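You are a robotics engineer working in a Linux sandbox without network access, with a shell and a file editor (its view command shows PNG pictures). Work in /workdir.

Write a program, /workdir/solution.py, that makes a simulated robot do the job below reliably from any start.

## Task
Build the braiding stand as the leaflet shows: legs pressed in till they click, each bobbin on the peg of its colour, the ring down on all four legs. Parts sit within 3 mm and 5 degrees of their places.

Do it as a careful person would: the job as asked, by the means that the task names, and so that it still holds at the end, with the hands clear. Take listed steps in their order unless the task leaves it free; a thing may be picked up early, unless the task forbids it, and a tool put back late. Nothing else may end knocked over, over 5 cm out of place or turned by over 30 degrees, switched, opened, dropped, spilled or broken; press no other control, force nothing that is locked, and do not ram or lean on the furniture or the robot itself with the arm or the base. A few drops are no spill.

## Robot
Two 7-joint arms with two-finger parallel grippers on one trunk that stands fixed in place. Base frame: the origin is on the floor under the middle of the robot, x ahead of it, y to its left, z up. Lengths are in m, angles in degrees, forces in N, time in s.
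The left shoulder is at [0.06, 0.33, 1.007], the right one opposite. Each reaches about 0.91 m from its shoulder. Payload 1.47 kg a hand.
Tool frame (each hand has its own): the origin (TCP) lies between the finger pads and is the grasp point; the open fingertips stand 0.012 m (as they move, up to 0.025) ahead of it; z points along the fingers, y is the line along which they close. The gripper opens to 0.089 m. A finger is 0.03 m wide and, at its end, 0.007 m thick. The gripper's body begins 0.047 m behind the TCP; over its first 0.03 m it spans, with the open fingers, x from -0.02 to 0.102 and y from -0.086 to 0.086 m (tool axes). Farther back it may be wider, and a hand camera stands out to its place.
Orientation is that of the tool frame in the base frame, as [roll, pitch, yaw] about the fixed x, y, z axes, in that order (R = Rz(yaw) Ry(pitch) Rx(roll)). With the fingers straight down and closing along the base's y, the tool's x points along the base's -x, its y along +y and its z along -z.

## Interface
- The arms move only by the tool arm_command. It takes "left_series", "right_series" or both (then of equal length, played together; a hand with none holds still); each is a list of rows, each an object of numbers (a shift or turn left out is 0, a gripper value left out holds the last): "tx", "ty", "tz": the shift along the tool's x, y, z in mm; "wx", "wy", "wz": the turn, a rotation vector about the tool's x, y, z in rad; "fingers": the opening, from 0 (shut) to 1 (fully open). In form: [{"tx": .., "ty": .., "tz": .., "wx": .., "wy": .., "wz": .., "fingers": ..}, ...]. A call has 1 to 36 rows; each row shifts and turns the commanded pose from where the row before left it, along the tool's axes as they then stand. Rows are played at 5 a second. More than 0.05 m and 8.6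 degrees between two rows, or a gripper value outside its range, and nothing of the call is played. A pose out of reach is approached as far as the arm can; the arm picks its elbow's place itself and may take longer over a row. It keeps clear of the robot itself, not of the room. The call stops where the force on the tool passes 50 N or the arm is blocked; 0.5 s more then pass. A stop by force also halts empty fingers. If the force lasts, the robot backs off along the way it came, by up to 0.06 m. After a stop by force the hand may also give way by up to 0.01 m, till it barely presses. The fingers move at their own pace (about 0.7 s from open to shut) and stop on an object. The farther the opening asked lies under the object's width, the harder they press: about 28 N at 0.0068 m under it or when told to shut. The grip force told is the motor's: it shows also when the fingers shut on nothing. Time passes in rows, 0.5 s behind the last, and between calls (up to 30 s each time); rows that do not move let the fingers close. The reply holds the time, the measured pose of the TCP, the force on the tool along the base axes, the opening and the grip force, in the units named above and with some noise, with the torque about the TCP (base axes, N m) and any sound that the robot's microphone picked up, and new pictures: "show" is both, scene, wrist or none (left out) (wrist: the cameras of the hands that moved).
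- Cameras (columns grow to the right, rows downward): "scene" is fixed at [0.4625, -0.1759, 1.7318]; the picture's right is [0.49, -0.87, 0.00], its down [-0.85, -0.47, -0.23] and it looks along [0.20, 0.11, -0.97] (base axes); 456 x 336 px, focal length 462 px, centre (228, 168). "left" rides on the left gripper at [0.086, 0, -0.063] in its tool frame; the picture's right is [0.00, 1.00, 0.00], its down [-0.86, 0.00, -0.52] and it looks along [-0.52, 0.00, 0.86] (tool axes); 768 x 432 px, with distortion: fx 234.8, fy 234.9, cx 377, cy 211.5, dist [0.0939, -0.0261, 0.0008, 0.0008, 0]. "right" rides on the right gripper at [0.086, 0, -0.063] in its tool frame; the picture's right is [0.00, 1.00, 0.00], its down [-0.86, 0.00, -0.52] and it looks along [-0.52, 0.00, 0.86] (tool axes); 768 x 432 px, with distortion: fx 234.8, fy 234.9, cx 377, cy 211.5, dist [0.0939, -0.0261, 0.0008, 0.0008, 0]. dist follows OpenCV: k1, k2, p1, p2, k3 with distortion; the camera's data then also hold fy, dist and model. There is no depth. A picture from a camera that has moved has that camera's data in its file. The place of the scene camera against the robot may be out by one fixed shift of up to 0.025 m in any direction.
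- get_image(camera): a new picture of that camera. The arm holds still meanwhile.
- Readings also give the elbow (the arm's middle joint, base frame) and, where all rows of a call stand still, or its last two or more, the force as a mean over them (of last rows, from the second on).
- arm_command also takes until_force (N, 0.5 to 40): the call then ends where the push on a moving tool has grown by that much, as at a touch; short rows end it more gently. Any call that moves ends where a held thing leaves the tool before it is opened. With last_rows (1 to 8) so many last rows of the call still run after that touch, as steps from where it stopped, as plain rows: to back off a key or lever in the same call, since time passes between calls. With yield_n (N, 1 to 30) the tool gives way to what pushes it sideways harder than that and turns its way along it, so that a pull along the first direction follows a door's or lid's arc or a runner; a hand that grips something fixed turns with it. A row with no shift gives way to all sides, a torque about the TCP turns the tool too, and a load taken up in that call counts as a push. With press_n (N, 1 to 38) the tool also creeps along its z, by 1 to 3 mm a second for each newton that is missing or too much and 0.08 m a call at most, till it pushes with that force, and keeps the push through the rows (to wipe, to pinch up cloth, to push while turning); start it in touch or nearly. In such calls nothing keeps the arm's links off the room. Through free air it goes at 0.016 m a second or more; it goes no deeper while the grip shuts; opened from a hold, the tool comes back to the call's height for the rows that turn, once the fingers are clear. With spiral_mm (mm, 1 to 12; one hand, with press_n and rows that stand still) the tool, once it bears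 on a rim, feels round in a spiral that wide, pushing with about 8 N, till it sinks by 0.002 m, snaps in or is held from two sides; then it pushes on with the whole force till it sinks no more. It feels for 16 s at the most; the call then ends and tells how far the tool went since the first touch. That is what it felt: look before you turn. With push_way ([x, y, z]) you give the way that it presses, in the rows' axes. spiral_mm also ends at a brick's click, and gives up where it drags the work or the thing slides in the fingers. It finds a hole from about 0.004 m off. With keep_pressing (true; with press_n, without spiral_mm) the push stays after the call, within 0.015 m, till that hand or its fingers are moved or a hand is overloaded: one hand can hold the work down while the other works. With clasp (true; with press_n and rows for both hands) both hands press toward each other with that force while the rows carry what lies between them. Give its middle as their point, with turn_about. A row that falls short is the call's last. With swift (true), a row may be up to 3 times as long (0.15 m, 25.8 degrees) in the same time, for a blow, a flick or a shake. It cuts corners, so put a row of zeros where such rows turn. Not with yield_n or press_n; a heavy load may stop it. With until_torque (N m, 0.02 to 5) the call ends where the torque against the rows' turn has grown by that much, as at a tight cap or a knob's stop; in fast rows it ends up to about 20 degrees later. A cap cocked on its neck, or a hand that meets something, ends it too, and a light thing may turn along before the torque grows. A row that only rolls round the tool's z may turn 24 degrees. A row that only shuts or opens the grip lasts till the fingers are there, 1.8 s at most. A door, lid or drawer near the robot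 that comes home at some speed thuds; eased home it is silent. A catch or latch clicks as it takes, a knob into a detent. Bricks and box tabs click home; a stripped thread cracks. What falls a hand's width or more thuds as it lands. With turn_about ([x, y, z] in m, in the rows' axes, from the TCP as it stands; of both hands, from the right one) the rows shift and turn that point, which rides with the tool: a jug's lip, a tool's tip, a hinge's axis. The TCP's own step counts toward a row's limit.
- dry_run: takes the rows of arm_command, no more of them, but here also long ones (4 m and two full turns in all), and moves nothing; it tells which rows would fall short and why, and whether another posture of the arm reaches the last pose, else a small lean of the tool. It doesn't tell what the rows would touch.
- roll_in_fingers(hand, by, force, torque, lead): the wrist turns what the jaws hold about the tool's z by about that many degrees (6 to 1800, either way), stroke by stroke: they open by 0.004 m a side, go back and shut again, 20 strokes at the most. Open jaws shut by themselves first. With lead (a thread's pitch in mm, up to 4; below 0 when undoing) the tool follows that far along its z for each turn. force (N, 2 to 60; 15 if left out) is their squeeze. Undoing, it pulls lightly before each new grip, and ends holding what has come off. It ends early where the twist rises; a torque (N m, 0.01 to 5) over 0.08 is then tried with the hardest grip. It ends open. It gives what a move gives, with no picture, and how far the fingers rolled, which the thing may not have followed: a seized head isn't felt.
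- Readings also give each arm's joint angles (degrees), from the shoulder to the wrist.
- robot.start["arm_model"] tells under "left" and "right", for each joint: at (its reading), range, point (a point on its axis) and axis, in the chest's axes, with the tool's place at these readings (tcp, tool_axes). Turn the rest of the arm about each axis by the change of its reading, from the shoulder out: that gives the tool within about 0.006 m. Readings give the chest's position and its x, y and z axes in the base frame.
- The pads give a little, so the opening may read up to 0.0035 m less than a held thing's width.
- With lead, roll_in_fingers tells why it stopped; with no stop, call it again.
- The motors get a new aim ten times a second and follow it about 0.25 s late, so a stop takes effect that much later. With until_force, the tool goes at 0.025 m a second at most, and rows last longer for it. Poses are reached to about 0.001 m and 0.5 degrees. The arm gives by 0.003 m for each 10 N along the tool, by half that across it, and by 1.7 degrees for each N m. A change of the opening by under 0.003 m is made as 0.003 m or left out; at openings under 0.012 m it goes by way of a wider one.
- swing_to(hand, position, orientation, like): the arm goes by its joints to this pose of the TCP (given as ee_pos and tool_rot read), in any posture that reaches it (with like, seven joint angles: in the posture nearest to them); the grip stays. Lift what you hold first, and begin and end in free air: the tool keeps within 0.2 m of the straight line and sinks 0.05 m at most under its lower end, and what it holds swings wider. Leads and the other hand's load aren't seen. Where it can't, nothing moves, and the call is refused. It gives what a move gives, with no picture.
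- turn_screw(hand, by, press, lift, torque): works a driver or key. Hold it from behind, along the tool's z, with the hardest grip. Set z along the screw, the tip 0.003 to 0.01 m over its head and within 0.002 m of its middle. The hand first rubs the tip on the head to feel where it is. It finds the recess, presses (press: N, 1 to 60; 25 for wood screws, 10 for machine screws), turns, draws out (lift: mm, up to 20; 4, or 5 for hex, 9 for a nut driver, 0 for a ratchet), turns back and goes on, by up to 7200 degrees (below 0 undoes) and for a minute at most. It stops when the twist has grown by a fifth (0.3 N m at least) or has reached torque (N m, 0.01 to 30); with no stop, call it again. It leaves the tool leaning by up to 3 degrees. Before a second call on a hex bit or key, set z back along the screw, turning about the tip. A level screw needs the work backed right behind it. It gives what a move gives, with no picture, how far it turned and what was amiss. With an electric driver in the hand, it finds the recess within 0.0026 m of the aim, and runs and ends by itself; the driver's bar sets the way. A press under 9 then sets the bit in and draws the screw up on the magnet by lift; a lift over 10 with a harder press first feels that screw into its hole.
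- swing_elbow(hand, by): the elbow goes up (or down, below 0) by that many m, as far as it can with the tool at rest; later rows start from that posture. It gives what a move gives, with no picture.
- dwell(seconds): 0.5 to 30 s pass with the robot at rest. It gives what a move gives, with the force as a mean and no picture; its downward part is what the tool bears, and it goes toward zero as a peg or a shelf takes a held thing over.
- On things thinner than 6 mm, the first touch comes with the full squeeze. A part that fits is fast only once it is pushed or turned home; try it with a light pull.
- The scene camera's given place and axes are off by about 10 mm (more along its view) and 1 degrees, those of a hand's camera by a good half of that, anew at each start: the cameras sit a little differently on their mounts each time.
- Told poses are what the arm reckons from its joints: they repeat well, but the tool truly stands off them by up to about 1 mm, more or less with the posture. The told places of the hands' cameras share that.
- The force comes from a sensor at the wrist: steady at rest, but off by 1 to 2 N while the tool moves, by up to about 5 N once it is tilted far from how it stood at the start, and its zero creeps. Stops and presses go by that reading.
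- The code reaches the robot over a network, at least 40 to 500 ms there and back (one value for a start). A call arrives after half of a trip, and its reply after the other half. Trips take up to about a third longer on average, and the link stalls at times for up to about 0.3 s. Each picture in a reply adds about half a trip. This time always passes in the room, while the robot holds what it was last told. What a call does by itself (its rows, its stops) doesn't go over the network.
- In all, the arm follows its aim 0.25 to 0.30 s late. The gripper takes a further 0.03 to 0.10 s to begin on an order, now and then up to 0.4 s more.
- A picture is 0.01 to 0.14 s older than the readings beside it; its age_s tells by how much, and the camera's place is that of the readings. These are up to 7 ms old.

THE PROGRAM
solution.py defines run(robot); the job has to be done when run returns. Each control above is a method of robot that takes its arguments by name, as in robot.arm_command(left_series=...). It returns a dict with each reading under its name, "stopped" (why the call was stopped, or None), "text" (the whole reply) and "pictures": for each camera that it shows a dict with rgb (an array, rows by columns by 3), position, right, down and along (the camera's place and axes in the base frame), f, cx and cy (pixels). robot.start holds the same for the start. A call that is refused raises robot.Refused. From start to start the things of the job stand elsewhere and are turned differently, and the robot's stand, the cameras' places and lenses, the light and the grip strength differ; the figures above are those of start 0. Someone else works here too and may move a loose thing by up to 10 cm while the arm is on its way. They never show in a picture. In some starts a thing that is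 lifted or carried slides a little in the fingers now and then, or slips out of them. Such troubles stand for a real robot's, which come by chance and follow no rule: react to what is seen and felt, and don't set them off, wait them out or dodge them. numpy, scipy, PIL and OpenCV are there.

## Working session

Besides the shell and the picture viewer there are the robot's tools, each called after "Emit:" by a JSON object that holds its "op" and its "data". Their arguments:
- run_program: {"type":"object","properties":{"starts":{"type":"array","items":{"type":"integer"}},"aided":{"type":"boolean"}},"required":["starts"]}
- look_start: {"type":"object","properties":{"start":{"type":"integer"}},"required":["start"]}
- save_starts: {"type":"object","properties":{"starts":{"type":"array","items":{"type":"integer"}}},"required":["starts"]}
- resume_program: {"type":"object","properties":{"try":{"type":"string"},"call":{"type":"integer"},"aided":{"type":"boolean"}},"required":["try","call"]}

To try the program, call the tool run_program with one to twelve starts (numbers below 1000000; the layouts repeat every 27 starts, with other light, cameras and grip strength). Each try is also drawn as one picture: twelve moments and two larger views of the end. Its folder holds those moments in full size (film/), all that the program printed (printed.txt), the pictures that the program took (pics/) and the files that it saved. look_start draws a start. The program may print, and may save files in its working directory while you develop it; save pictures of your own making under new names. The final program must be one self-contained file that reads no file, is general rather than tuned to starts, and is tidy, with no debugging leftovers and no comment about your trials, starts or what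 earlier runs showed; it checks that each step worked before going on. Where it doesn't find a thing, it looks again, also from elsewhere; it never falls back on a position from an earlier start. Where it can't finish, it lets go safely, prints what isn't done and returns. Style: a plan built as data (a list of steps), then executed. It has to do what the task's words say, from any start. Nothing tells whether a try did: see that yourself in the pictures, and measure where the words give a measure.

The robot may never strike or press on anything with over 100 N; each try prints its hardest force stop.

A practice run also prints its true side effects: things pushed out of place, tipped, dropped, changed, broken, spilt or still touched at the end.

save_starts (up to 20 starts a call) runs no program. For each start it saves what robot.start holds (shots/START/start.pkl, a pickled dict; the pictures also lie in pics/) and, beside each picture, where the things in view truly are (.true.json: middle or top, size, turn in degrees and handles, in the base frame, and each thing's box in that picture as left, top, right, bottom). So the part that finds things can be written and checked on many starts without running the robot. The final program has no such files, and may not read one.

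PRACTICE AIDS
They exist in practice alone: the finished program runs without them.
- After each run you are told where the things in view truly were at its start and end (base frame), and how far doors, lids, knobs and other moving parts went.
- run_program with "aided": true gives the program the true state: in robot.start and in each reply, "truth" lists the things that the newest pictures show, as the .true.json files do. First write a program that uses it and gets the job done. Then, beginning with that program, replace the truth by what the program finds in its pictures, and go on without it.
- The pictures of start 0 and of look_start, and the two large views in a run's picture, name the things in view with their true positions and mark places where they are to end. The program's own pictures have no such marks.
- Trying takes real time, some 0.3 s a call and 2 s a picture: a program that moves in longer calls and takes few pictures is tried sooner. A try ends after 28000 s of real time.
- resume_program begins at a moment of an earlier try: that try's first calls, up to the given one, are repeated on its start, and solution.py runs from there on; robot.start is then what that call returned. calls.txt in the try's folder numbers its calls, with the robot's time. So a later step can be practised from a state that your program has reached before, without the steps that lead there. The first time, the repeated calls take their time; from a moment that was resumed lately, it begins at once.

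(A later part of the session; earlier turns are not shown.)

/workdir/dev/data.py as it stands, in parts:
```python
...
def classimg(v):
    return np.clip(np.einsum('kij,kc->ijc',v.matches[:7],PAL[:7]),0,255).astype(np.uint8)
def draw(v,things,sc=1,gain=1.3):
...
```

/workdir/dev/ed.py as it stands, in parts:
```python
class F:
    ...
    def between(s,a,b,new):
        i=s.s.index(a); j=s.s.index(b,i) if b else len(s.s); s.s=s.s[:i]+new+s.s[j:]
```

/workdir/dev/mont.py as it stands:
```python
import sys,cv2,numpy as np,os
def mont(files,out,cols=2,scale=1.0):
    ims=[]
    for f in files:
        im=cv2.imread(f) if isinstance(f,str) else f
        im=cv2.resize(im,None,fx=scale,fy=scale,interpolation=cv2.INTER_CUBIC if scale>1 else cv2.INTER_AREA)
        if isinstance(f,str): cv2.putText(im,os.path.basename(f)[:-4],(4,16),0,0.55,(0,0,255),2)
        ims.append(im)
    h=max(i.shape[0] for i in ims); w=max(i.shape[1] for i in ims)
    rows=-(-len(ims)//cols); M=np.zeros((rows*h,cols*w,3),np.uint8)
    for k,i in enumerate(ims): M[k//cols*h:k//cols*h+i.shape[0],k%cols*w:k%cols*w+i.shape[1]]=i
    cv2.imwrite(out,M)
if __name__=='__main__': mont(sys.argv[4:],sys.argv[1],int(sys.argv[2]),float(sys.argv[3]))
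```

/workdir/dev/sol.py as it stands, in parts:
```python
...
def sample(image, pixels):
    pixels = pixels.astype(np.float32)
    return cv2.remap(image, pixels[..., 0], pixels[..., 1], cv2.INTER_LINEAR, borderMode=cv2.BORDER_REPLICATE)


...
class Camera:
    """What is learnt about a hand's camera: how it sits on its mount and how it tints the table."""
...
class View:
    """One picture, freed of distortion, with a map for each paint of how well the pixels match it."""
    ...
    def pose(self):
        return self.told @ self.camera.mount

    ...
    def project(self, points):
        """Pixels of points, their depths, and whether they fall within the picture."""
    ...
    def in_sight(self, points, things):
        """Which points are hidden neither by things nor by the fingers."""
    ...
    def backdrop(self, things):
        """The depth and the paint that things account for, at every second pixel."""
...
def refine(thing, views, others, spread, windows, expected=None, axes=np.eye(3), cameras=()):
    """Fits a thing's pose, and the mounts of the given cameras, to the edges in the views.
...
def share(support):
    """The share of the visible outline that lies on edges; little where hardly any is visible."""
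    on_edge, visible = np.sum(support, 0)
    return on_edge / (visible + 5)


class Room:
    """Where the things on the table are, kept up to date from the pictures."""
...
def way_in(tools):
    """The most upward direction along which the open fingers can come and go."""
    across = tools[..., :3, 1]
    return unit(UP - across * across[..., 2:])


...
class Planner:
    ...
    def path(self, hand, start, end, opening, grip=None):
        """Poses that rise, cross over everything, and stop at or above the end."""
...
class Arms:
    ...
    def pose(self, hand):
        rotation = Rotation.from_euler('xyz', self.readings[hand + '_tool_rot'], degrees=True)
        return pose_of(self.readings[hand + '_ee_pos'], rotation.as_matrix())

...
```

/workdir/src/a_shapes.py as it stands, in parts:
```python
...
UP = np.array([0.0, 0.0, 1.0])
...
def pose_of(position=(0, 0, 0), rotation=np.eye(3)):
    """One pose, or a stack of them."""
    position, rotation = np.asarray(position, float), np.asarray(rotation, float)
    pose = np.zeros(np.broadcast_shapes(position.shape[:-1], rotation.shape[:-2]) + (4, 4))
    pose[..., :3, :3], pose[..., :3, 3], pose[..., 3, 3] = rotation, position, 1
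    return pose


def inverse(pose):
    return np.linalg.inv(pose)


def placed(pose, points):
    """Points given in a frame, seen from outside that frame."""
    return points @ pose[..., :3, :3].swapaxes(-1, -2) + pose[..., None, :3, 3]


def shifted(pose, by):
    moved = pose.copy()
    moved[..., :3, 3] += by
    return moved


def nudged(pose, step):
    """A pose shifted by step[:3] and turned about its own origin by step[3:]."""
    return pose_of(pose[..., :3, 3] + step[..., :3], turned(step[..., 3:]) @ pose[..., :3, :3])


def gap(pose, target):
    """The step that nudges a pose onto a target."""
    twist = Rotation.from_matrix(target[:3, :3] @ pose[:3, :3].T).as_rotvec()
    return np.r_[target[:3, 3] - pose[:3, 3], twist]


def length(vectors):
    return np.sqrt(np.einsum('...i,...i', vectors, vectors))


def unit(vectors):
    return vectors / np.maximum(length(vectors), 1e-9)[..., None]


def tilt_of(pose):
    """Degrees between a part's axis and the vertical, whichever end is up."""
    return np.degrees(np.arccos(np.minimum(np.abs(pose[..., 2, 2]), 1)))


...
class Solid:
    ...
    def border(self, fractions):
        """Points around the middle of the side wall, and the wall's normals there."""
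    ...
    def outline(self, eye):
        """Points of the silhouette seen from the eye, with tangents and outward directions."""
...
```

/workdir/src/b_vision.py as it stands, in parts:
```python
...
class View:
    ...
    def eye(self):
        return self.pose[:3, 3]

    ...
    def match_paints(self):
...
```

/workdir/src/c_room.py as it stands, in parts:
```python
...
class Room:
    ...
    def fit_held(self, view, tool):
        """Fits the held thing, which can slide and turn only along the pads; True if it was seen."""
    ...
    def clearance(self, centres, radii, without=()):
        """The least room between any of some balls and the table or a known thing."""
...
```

```bash
cd /workdir/dev; cat > rs.py <<'E'
"""replay shots of a run"""
from data import *
import cv2,json
TN=dict(ring='braiding ring',leg='stand leg',board='leg board',bobbin='braiding bobbin',base='braiding stand base')
def shots(run):
    S=pickle.load(open(f'/workdir/runs/{run}/shots.pkl','rb'))
    F=sorted([f for f in glob.glob(f'/workdir/runs/{run}/pics/*.png') if not os.path.basename(f).startswith('000_')],key=lambda f:int(os.path.basename(f).split('_')[0]))
    assert len(F)==len(S),(len(F),len(S))
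    for k,(s,f) in enumerate(zip(S,F)): s['file']=f; s['k']=k
    return S
def view_of(s,cam=None):
    p=dict(s['pic']); p['rgb']=cv2.imread(s['file'])[:,:,::-1].copy()
    return View(p,cam or Camera(*s['cam']),s['tool'],s['opening'],s['k'])
_R=Room()
def room_of(s):
    r=_R; r.table=s['table']; r.views=[]
    for t,(n,p) in zip([*r.loose,r.rest,r.leaflet],s['state']): t.pose=None if p is None else p.copy(); t.since=0
    r.held=None if s['held'] is None else r.loose[s['held']]
    return r
def terr(t,s):
    c=[x for x in s['truth'] or [] if x['name']==TN.get(t.kind)]
    if not c or t.pose is None: return 'n/a'
    x=min(c,key=lambda x:length(x['centre']-t.pose[:3,3])); d=(t.pose[:3,3]-x['centre'])*1000
    return '%s t%.1f/%d'%(d.round(1),tilt_of(t.pose),min(x['tilt'],180-x['tilt']))
E
cat > h1.py <<'E'
from rs import *
from mont import mont
S=shots('008_start2'); ims=[]
for k in (12,19,29,31,40,42):
    s=S[k]; r=room_of(s); v=view_of(s); t=r.held
    x=min([x for x in s['truth'] if x['name']=='stand leg'],key=lambda x:length(x['centre']-t.pose[:3,3]))
    t.pose=pose_of(x['centre'])
    sp=[0.004,0.0015,0.004,0.005,0.04,0.005]
    sup=refine(t,[v],[],sp,(9,6,4,3,2),axes=s['tool'][:3,:3]); print(k,sup,terr(t,s))
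    im=draw(v,[t],2,2.0)[440:864,500:1000]; c=cv2.resize(classimg(v),None,fx=2,fy=2)[440:864,500:1000]
    d,_=v.backdrop([]); m=cv2.resize((d==0).astype(np.uint8),None,fx=4,fy=4)[440:864,500:1000]; c[m>0]//=2
    ims+=[im,c]
mont(ims,'/workdir/v/a.png',4,0.75)
E
python3 h1.py
```

```text
12 [[45 65]] [-0.4 -1.9 -1.3] t0.0/0
19 [[65 71]] [-0.8 -0.7  0.2] t0.1/0
29 [[49 67]] [-1.2 -1.1 -1.5] t0.2/1
31 [[64 69]] [-1.  -1.1  0. ] t0.1/1
40 [[35 41]] [-4.4 -0.1  0.9] t4.3/1
42 [[36 41]] [-4.5  0.3  0.9] t4.0/1
```

View /workdir/v/a.png

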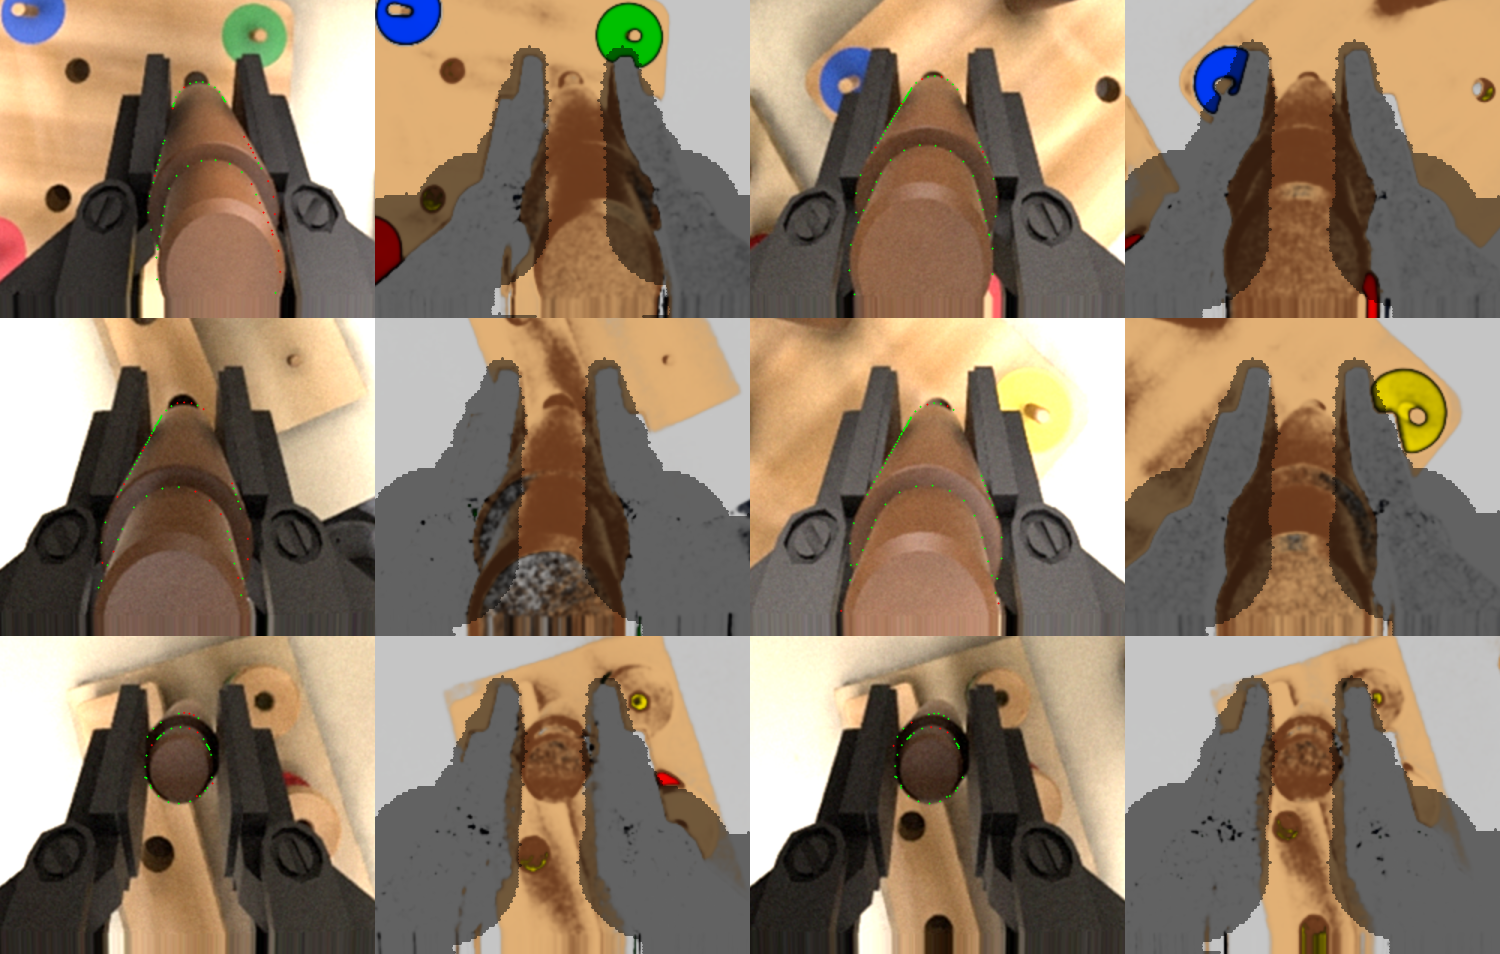

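```bash
cd /workdir/dev; python3 - <<'E'
from ed import F
with F('a_shapes.py') as f:
    f.between("        count = int(np.clip(self.half[0] * 2400, 20, 80))","        x, y, _ = eye - self.centre",
"""        pieces = []
        for end in (-1, 1):
            rim = end * self.half * UP
            count = int(np.clip(500 * self.half[0] / length(self.centre + rim - eye), 20, 80))
            wall, normals = self.border((np.arange(count) + 0.5) / count)
            wall_seen = ((eye - wall) * normals).sum(1) > 0
            keep = wall_seen != (end * (eye[2] - self.centre[2]) > self.half[2])
            pieces.append((wall[keep] + rim, np.cross(UP, normals[keep]), normals[keep]))
""")
with F('b_vision.py') as f:
    f("""                support.append((np.sum((np.abs(misses) < 1.2) & (weights > 0.25)), len(misses)))
""","""                near = np.abs(misses) < np.maximum(1.2, 0.0005 * view.focal / depth)
                support.append((np.sum(near & (weights > 0.25)), len(misses)))
""")
E
cat ed.py; sed -n '/def outline/,/return/p' ../src/a_shapes.py
cat > h2.py <<'E'
from rs import *
S=shots('008_start2')
for k in (12,13,19,20,29,30,31,40,42):
    s=S[k]; r=room_of(s); v=view_of(s); t=r.held
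    x=min([x for x in s['truth'] if x['name']=='stand leg'],key=lambda x:length(x['centre']-t.pose[:3,3]))
    P=pose_of(x['centre'],t.pose[:3,:3] if k==30 else np.eye(3)); o=[]
    for d in range(-48,50,6):
        t.pose=shifted(P,d/1000*UP)
        sup=refine(t,[v],[],[0.003,0.0015,0.003,0.005,0.015,0.005],(9,5,3),axes=s['tool'][:3,:3]); o.append('%d:%.2f'%(1000*(t.pose[2,3]-P[2,3]),share(sup)))
    print(k,' '.join(o))
E
python3 h2.py
```

```text
class F:
    def __init__(s,name): s.n='/workdir/src/'+name; s.s=open(s.n).read()
    def __enter__(s): return s
    def __exit__(s,t,*a):
        if t is None: open(s.n,'w').write(s.s)
    def __call__(s,a,b):
        assert s.s.count(a)==1,(s.s.count(a),a)
        s.s=s.s.replace(a,b)
    def between(s,a,b,new):
        i=s.s.index(a); j=s.s.index(b,i) if b else len(s.s); s.s=s.s[:i]+new+s.s[j:]
    def outline(self, eye):
        """Points of the silhouette seen from the eye, with tangents and outward directions."""
        pieces = []
        for end in (-1, 1):
            rim = end * self.half * UP
            count = int(np.clip(500 * self.half[0] / length(self.centre + rim - eye), 20, 80))
            wall, normals = self.border((np.arange(count) + 0.5) / count)
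            wall_seen = ((eye - wall) * normals).sum(1) > 0
            keep = wall_seen != (end * (eye[2] - self.centre[2]) > self.half[2])
            pieces.append((wall[keep] + rim, np.cross(UP, normals[keep]), normals[keep]))
        x, y, _ = eye - self.centre
        if self.round and self.half[2] > 0.005 and np.hypot(x, y) > 1.3 * self.half[0]:
            heights = np.arange(0.002 - self.half[2], self.half[2] - 0.001, 0.003)
            for side in (-1, 1):
                angle = np.arctan2(y, x) + side * np.arccos(self.half[0] / np.hypot(x, y))
                normal = np.tile([np.cos(angle), np.sin(angle), 0], (len(heights), 1))
                line = self.centre + normal * self.half[0] + np.outer(heights, UP)
                pieces.append((line, 0 * normal + UP, normal))
        return [np.vstack(column) for column in zip(*pieces)]
12 -48:0.47 -41:0.36 -34:0.39 -26:0.45 -20:0.48 -13:0.50 -8:0.44 -4:0.44 -2:0.56 9:0.62 10:0.45 13:0.57 21:0.48 28:0.54 34:0.62 38:0.58 43:0.60
13 -43:0.50 -35:0.39 -29:0.55 -25:0.48 -19:0.48 -13:0.43 -8:0.39 -6:0.43 -3:0.45 10:0.56 9:0.62 11:0.64 17:0.47 23:0.38 30:0.45 36:0.35 42:0.41
19 -43:0.63 -41:0.62 -35:0.56 -25:0.52 -20:0.54 -16:0.63 -9:0.57 -4:0.63 0:0.91 0:0.86 6:0.61 18:0.67 21:0.61 28:0.59 32:0.57 39:0.58 45:0.55
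20 -42:0.60 -36:0.57 -31:0.58 -24:0.52 -19:0.50 -10:0.59 -8:0.60 -4:0.62 0:0.91 3:0.72 7:0.57 17:0.65 22:0.54 28:0.55 32:0.47 40:0.45 46:0.54
29 -49:0.53 -39:0.49 -33:0.47 -28:0.44 -23:0.41 -16:0.35 -10:0.52 -6:0.43 -3:0.65 5:0.41 12:0.56 14:0.49 22:0.54 29:0.66 34:0.59 39:0.59 46:0.51
30 -47:0.35 -40:0.54 -30:0.57 -28:0.62 -21:0.60 -13:0.59 -11:0.64 -5:0.65 0:0.90 2:0.71 6:0.50 13:0.49 22:0.56 28:0.49 33:0.51 38:0.48 44:0.51
31 -48:0.58 -36:0.51 -32:0.56 -25:0.52 -19:0.53 -16:0.48 -10:0.65 -5:0.68 0:0.91 0:0.82 9:0.62 17:0.67 22:0.62 27:0.57 33:0.62 38:0.52 45:0.57
40 -45:0.34 -39:0.37 -33:0.37 -27:0.48 -21:0.44 -13:0.48 -3:0.71 0:0.73 0:0.81 0:0.75 10:0.62 16:0.68 22:0.69 25:0.56 33:0.49 40:0.49 46:0.48
42 -49:0.47 -43:0.47 -35:0.35 -29:0.34 -22:0.39 -15:0.30 -5:0.58 -1:0.64 0:0.69 0:0.67 9:0.56 15:0.71 20:0.67 26:0.60 31:0.49 41:0.39 46:0.44
```

```bash
cd /workdir/dev; cat > h3.py <<'E'
from rs import *
from mont import mont
S=shots('008_start2')
def rims(t,v):
    """all visible rim points, creases too"""
    P=[];T=[]
    for s in t.shape.solids:
        if not s.outlined: continue
        wall,n=s.border((np.arange(60)+.5)/60)
        for e in (-1,1):
            P.append(wall+e*s.half*UP+0.0003*n); T.append(np.cross(UP,n))
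    P=placed(t.pose,np.vstack(P)); T=np.vstack(T)@t.pose[:3,:3].T
    px,d,k=v.project(P); k&=v.in_sight(P,[t])
    tan=v.project(P+0.0001*T)[0]-px
    return px[k],unit(tan[k])[:,::-1]*[1,-1],d[k],length(tan[k])
def score(t,v,G):
    px,n,d,w=rims(t,v)
    if not len(px): return 0,0
    best=0
    for o in (-1,0,1):
        q=(px+o*n*np.maximum(0.8,0.0004*v.focal/d)[:,None])[None]
        gx,gy=sample(G[0],q)[0],sample(G[1],q)[0]
        a=length(gx*n[:,:1]+gy*n[:,1:]); b=length(gx*n[:,1:]-gy*n[:,:1])
        best=np.maximum(best,np.maximum(a-b,0)/(a+b+0.015))
    return best.mean(),best.sum()
for k in (12,13,19,20,29,30,31,40,42):
    s=S[k]; r=room_of(s); v=view_of(s); t=r.held
    L=np.log(cv2.GaussianBlur(v.rgb,(0,0),1.3)+8); G=[cv2.Sobel(L,-1,1,0)/8,cv2.Sobel(L,-1,0,1)/8]
    x=min([x for x in s['truth'] if x['name']=='stand leg'],key=lambda x:length(x['centre']-t.pose[:3,3]))
    P=pose_of(x['centre'],t.pose[:3,:3] if k==30 else np.eye(3)); o=[]
    if k<29 or k in(30,31): P=t.pose.copy()
    for d in range(-48,50,6):
        t.pose=shifted(P,d/1000*UP)
        sup=refine(t,[v],[],[0.003,0.0015,0.003,0.005,0.015,0.005],(9,5,3),axes=s['tool'][:3,:3]); o.append('%d:%.2f'%(1000*(t.pose[2,3]-P[2,3]),score(t,v,G)[0]))
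    print(k,' '.join(o))
E
python3 h3.py
```

```text
12 -48:0.28 -38:0.24 -34:0.23 -27:0.23 -23:0.24 -17:0.33 -10:0.43 -2:0.48 0:0.60 0:0.60 7:0.43 18:0.44 22:0.37 29:0.26 34:0.35 38:0.47 49:0.19
13 -47:0.33 -38:0.28 -34:0.28 -27:0.29 -23:0.29 -17:0.36 -10:0.41 -1:0.49 0:0.56 1:0.54 9:0.37 15:0.43 21:0.41 29:0.27 34:0.35 39:0.43 43:0.34
19 -43:0.36 -40:0.36 -37:0.33 -26:0.31 -22:0.39 -17:0.46 -11:0.48 -3:0.48 0:0.64 0:0.64 11:0.44 18:0.43 21:0.40 28:0.30 33:0.37 39:0.52 45:0.56
20 -42:0.35 -38:0.37 -34:0.36 -23:0.35 -20:0.37 -16:0.41 -10:0.51 -3:0.52 0:0.67 0:0.67 11:0.47 17:0.48 23:0.43 28:0.37 32:0.40 37:0.57 46:0.56
29 -49:0.34 -39:0.35 -33:0.33 -28:0.32 -23:0.34 -16:0.37 -10:0.43 -6:0.43 -3:0.50 5:0.47 12:0.46 14:0.43 22:0.36 29:0.42 34:0.49 39:0.51 46:0.49
30 -49:0.35 -41:0.28 -30:0.29 -25:0.31 -20:0.30 -18:0.33 -11:0.43 -1:0.49 0:0.62 1:0.55 12:0.44 18:0.41 26:0.36 28:0.42 34:0.61 42:0.48 48:0.33
31 -49:0.33 -35:0.32 -32:0.35 -25:0.33 -22:0.38 -17:0.38 -10:0.42 0:0.58 0:0.60 0:0.59 10:0.39 17:0.38 23:0.31 27:0.41 33:0.56 38:0.51 45:0.54
40 -45:0.28 -39:0.34 -33:0.37 -27:0.39 -21:0.41 -13:0.44 -3:0.62 0:0.62 0:0.64 0:0.63 10:0.41 16:0.40 22:0.37 25:0.34 33:0.34 40:0.35 46:0.40
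42 -49:0.38 -43:0.39 -35:0.45 -29:0.45 -22:0.49 -15:0.47 -5:0.66 -1:0.66 0:0.66 0:0.65 9:0.46 15:0.44 20:0.41 26:0.41 31:0.37 41:0.34 46:0.37
```

```bash
cd /workdir/dev; python3 - <<'E'
from ed import F
with F('a_shapes.py') as f:
    f('''    def outline(self, eye):
        """Points of the silhouette seen from the eye, with tangents and outward directions."""
''','''    def outline(self, eye, creases):
        """Points of the silhouette seen from the eye, with tangents and outward directions.

        With `creases`, the edges that face the eye are given too.
        """
''')
    f("""            keep = wall_seen != (end * (eye[2] - self.centre[2]) > self.half[2])
""","""            end_seen = end * (eye[2] - self.centre[2]) > self.half[2]
            keep = wall_seen | end_seen if creases else wall_seen != end_seen
""")
with F('b_vision.py') as f:
    f.between('def match_edges(',"    steps = np.arange(-window - 3",'''def visible_outline(thing, view, others, creases=False):
    """The points of a thing's outline that a view shows: places, pixels, outward normals, paints."""
    eye = placed(inverse(thing.pose), view.eye[None])[0]
    pieces = [(*solid.outline(eye, creases), solid.paint) for solid in thing.shape.solids if solid.outlined]
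    paints = np.concatenate([np.full(len(piece[0]), piece[3]) for piece in pieces])
    points, tangents, outwards = (np.vstack([piece[k] for piece in pieces]) @ thing.pose[:3, :3].T for k in range(3))
    points = points + thing.pose[:3, 3]
    pixels, _, keep = view.project(points)
    keep &= view.in_sight(points + 0.0004 * outwards, [thing, *others])
    normals = unit(view.project(points + 0.0001 * tangents)[0] - pixels)[:, ::-1] * [1, -1]
    normals *= np.sign(((view.project(points + 0.0001 * outwards)[0] - pixels) * normals).sum(1))[:, None]
    return points[keep], pixels[keep], normals[keep], paints[keep]


def crispness(thing, view):
    """How well all edges of a thing lie on edges of their own direction, whatever the colours (0 to 1)."""
    points, pixels, normals, _ = visible_outline(thing, view, [], creases=True)
    if not len(points):
        return 0.0
    leeway = np.maximum(0.8, 0.0004 * view.focal / view.project(points)[1])[:, None]
    lines = pixels + np.reshape([-1, 0, 1], (3, 1, 1)) * leeway * normals
    across, along = (length(sample(view.smooth, lines + way) - sample(view.smooth, lines - way))
                     for way in (normals, normals[:, ::-1] * [1, -1]))
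    return (np.maximum(across - along, 0) / (across + along + 0.03)).max(0).sum() / (len(points) + 5)


def match_edges(thing, view, others, window):
    """Pairs the visible outline of a thing with edges in a view, at most `window` pixels off.

    Returns the outline's points, the normals in the picture, the edge pixels and their weights.
    """
    points, pixels, normals, paints = visible_outline(thing, view, others)
    if not len(points):
        return None
''')
    f("""        self.light, self.matches = self.match_paints()
""","""        self.smooth = np.log(cv2.GaussianBlur(self.rgb, (0, 0), 1.0) + 4)
        self.light, self.matches = self.match_paints()
""")
    f("""        logs = np.log(cv2.GaussianBlur(self.rgb, (0, 0), 1.0) + 4)
        tints, light = logs[..., [0, 2]] - logs[..., [1]], logs.mean(-1)
""","""        tints, light = self.smooth[..., [0, 2]] - self.smooth[..., [1]], self.smooth.mean(-1)
""")
with F('c_room.py') as f:
    f.between('    def fit_held(','    def clearance(','''    def fit_held(self, view, tool):
        """Fits the held thing, which can slide and turn only along the pads."""
        thing, fits = self.held, []
        out_of_plane = 0.1 if thing.kind == 'ring' else 0.005
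        spread = [0.003, 0.001, 0.003, out_of_plane, 0.02, out_of_plane]
        drops = np.arange(-0.012, 0.065 if thing.kind == 'leg' else 0.025, 0.004).round(3)
        slides = [(drop, 0) for drop in drops] + list(itertools.product((0, 0.008), (-0.5, -0.3, -0.13, 0.13, 0.3, 0.5)))
        for drop, swivel in slides:
            trial = copy(thing)
            turn = nudged(tool, np.r_[0, 0, 0, swivel * tool[:3, 1]]) @ inverse(tool)
            trial.pose = shifted(turn @ thing.pose, -drop * way_in(tool))
            refine(trial, [view], [], spread, (9, 5, 3), axes=tool[:3, :3])
            change = gap(thing.pose, trial.pose)
            doubt = min(0.05, 8 * length(change[:3])) + min(0.05, 0.5 * length(change[3:]))
            fits.append((crispness(trial, view) - doubt, trial.pose))
        quality, pose = max(fits, key=lambda fit: fit[0])
        if quality > 0.35:
            thing.pose = pose
        view.carried = [copy(thing)]
        return quality

''')
    f("""        quality, pose = max(fits, key=lambda fit: fit[0])
        gain, _""","""        quality, pose = max(fits, key=lambda fit: fit[0])
        gain, _""")
E
cat > h4.py <<'E'
from rs import *
import time
S=shots('008_start2')
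for k in (12,13,19,20,29,30,31,40,42):
    s=S[k]; r=room_of(s); v=view_of(s); t=r.held
    x=min([x for x in s['truth'] if x['name']=='stand leg'],key=lambda x:length(x['centre']-t.pose[:3,3]))
    P=pose_of(x['centre'],t.pose[:3,:3] if k==30 else np.eye(3)); o=[]
    if k<29 or k in(30,31): P=t.pose.copy()
    L=inverse(s['tool'])@P; print(k,'y in tool',round(L[1,3]*1000,1),end=' ')
    for d in (0,7,22,47,-6):
        t.pose=shifted(P,d/1000*UP); v.carried=[]; t0=time.time()
        q=r.fit_held(v,s['tool']); o.append('%.2f %s'%(q,terr(t,s)))
    print(' | '.join(o),round(time.time()-t0,2))
E
python3 h4.py
```

```text
12 y in tool 1.0 0.64 [-0.  -2.1  0.4] t0.4/0 | 0.59 [-0.1 -2.1  0.4] t0.4/0 | 0.59 [-0.1 -2.1  0.3] t0.4/0 | 0.59 [-0.1 -2.1  0.4] t0.4/0 | 0.59 [-0.1 -2.1  0.5] t0.4/0 0.32
13 y in tool 0.9 0.61 [ 1.  -1.9  0.2] t0.4/0 | 0.56 [ 0.9 -1.9  0.2] t0.4/0 | 0.56 [ 0.9 -1.9  0.2] t0.3/0 | 0.56 [ 1.1 -1.7  0.2] t0.3/0 | 0.56 [ 0.9 -1.9  0.2] t0.3/0 0.33
19 y in tool 1.5 0.67 [-0.7 -0.8 -0.1] t0.3/0 | 0.63 [-0.7 -0.8 -0.2] t0.3/0 | 0.62 [-0.7 -0.8 -0.1] t0.3/0 | 0.62 [-0.7 -0.8 -0.1] t0.3/0 | 0.62 [-0.7 -0.8 -0.1] t0.3/0 0.31
20 y in tool 1.4 0.66 [-0.9 -1.5 -0.5] t0.1/0 | 0.62 [-0.9 -1.5 -0.1] t0.1/0 | 0.61 [-0.9 -1.5 -0.4] t0.1/0 | 0.62 [-0.9 -1.5 -0.2] t0.1/0 | 0.62 [-0.9 -1.5 -0.4] t0.1/0 0.29
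29 y in tool -0.1 0.56 [-0.7 -1.3  2.5] t0.1/1 | 0.55 [-0.7 -1.5  1.2] t0.1/1 | 0.58 [-0.7 -1.6  0.1] t0.3/1 | 0.55 [-0.8 -1.2  1.9] t0.3/1 | 0.58 [-0.7 -1.6  0.6] t0.1/1 0.32
30 y in tool 1.7 0.64 [-1.1 -1.  -0.6] t4.5/5 | 0.59 [-1.1 -1.1 -0.5] t4.4/5 | 0.59 [-1.1 -1.1 -0.6] t4.4/5 | 0.60 [-1.1 -1.1 -0.9] t4.6/5 | 0.59 [-1.1 -1.1 -0.6] t4.4/5 0.32
31 y in tool 1.5 0.62 [-1.1 -0.9 -0.2] t0.2/1 | 0.58 [-1.1 -1.  -0.3] t0.2/1 | 0.59 [-1.  -1.  -0.3] t0.2/1 | 0.58 [-1.1 -1.  -0.3] t0.2/1 | 0.59 [-1.  -1.  -0.5] t0.3/1 0.3
40 y in tool 0.1 0.62 [-2.2 -0.5  0.5] t1.9/1 | 0.59 [-5.5 -0.2  4.5] t6.7/1 | 0.59 [-2.1 -0.5  0.5] t1.8/1 | 0.59 [-2.2 -0.5  0.4] t1.8/1 | 0.59 [-2.1 -0.5  0.7] t1.9/1 0.29
42 y in tool 0.7 0.66 [-2.3 -0.1 -0.1] t1.4/1 | 0.62 [-2.2 -0.1  0.3] t1.4/1 | 0.62 [-2.6  0.  -0.9] t1.4/1 | 0.62 [-2.4 -0.1 -0.1] t1.5/1 | 0.63 [-2.4 -0.  -0.2] t1.5/1 0.3
```

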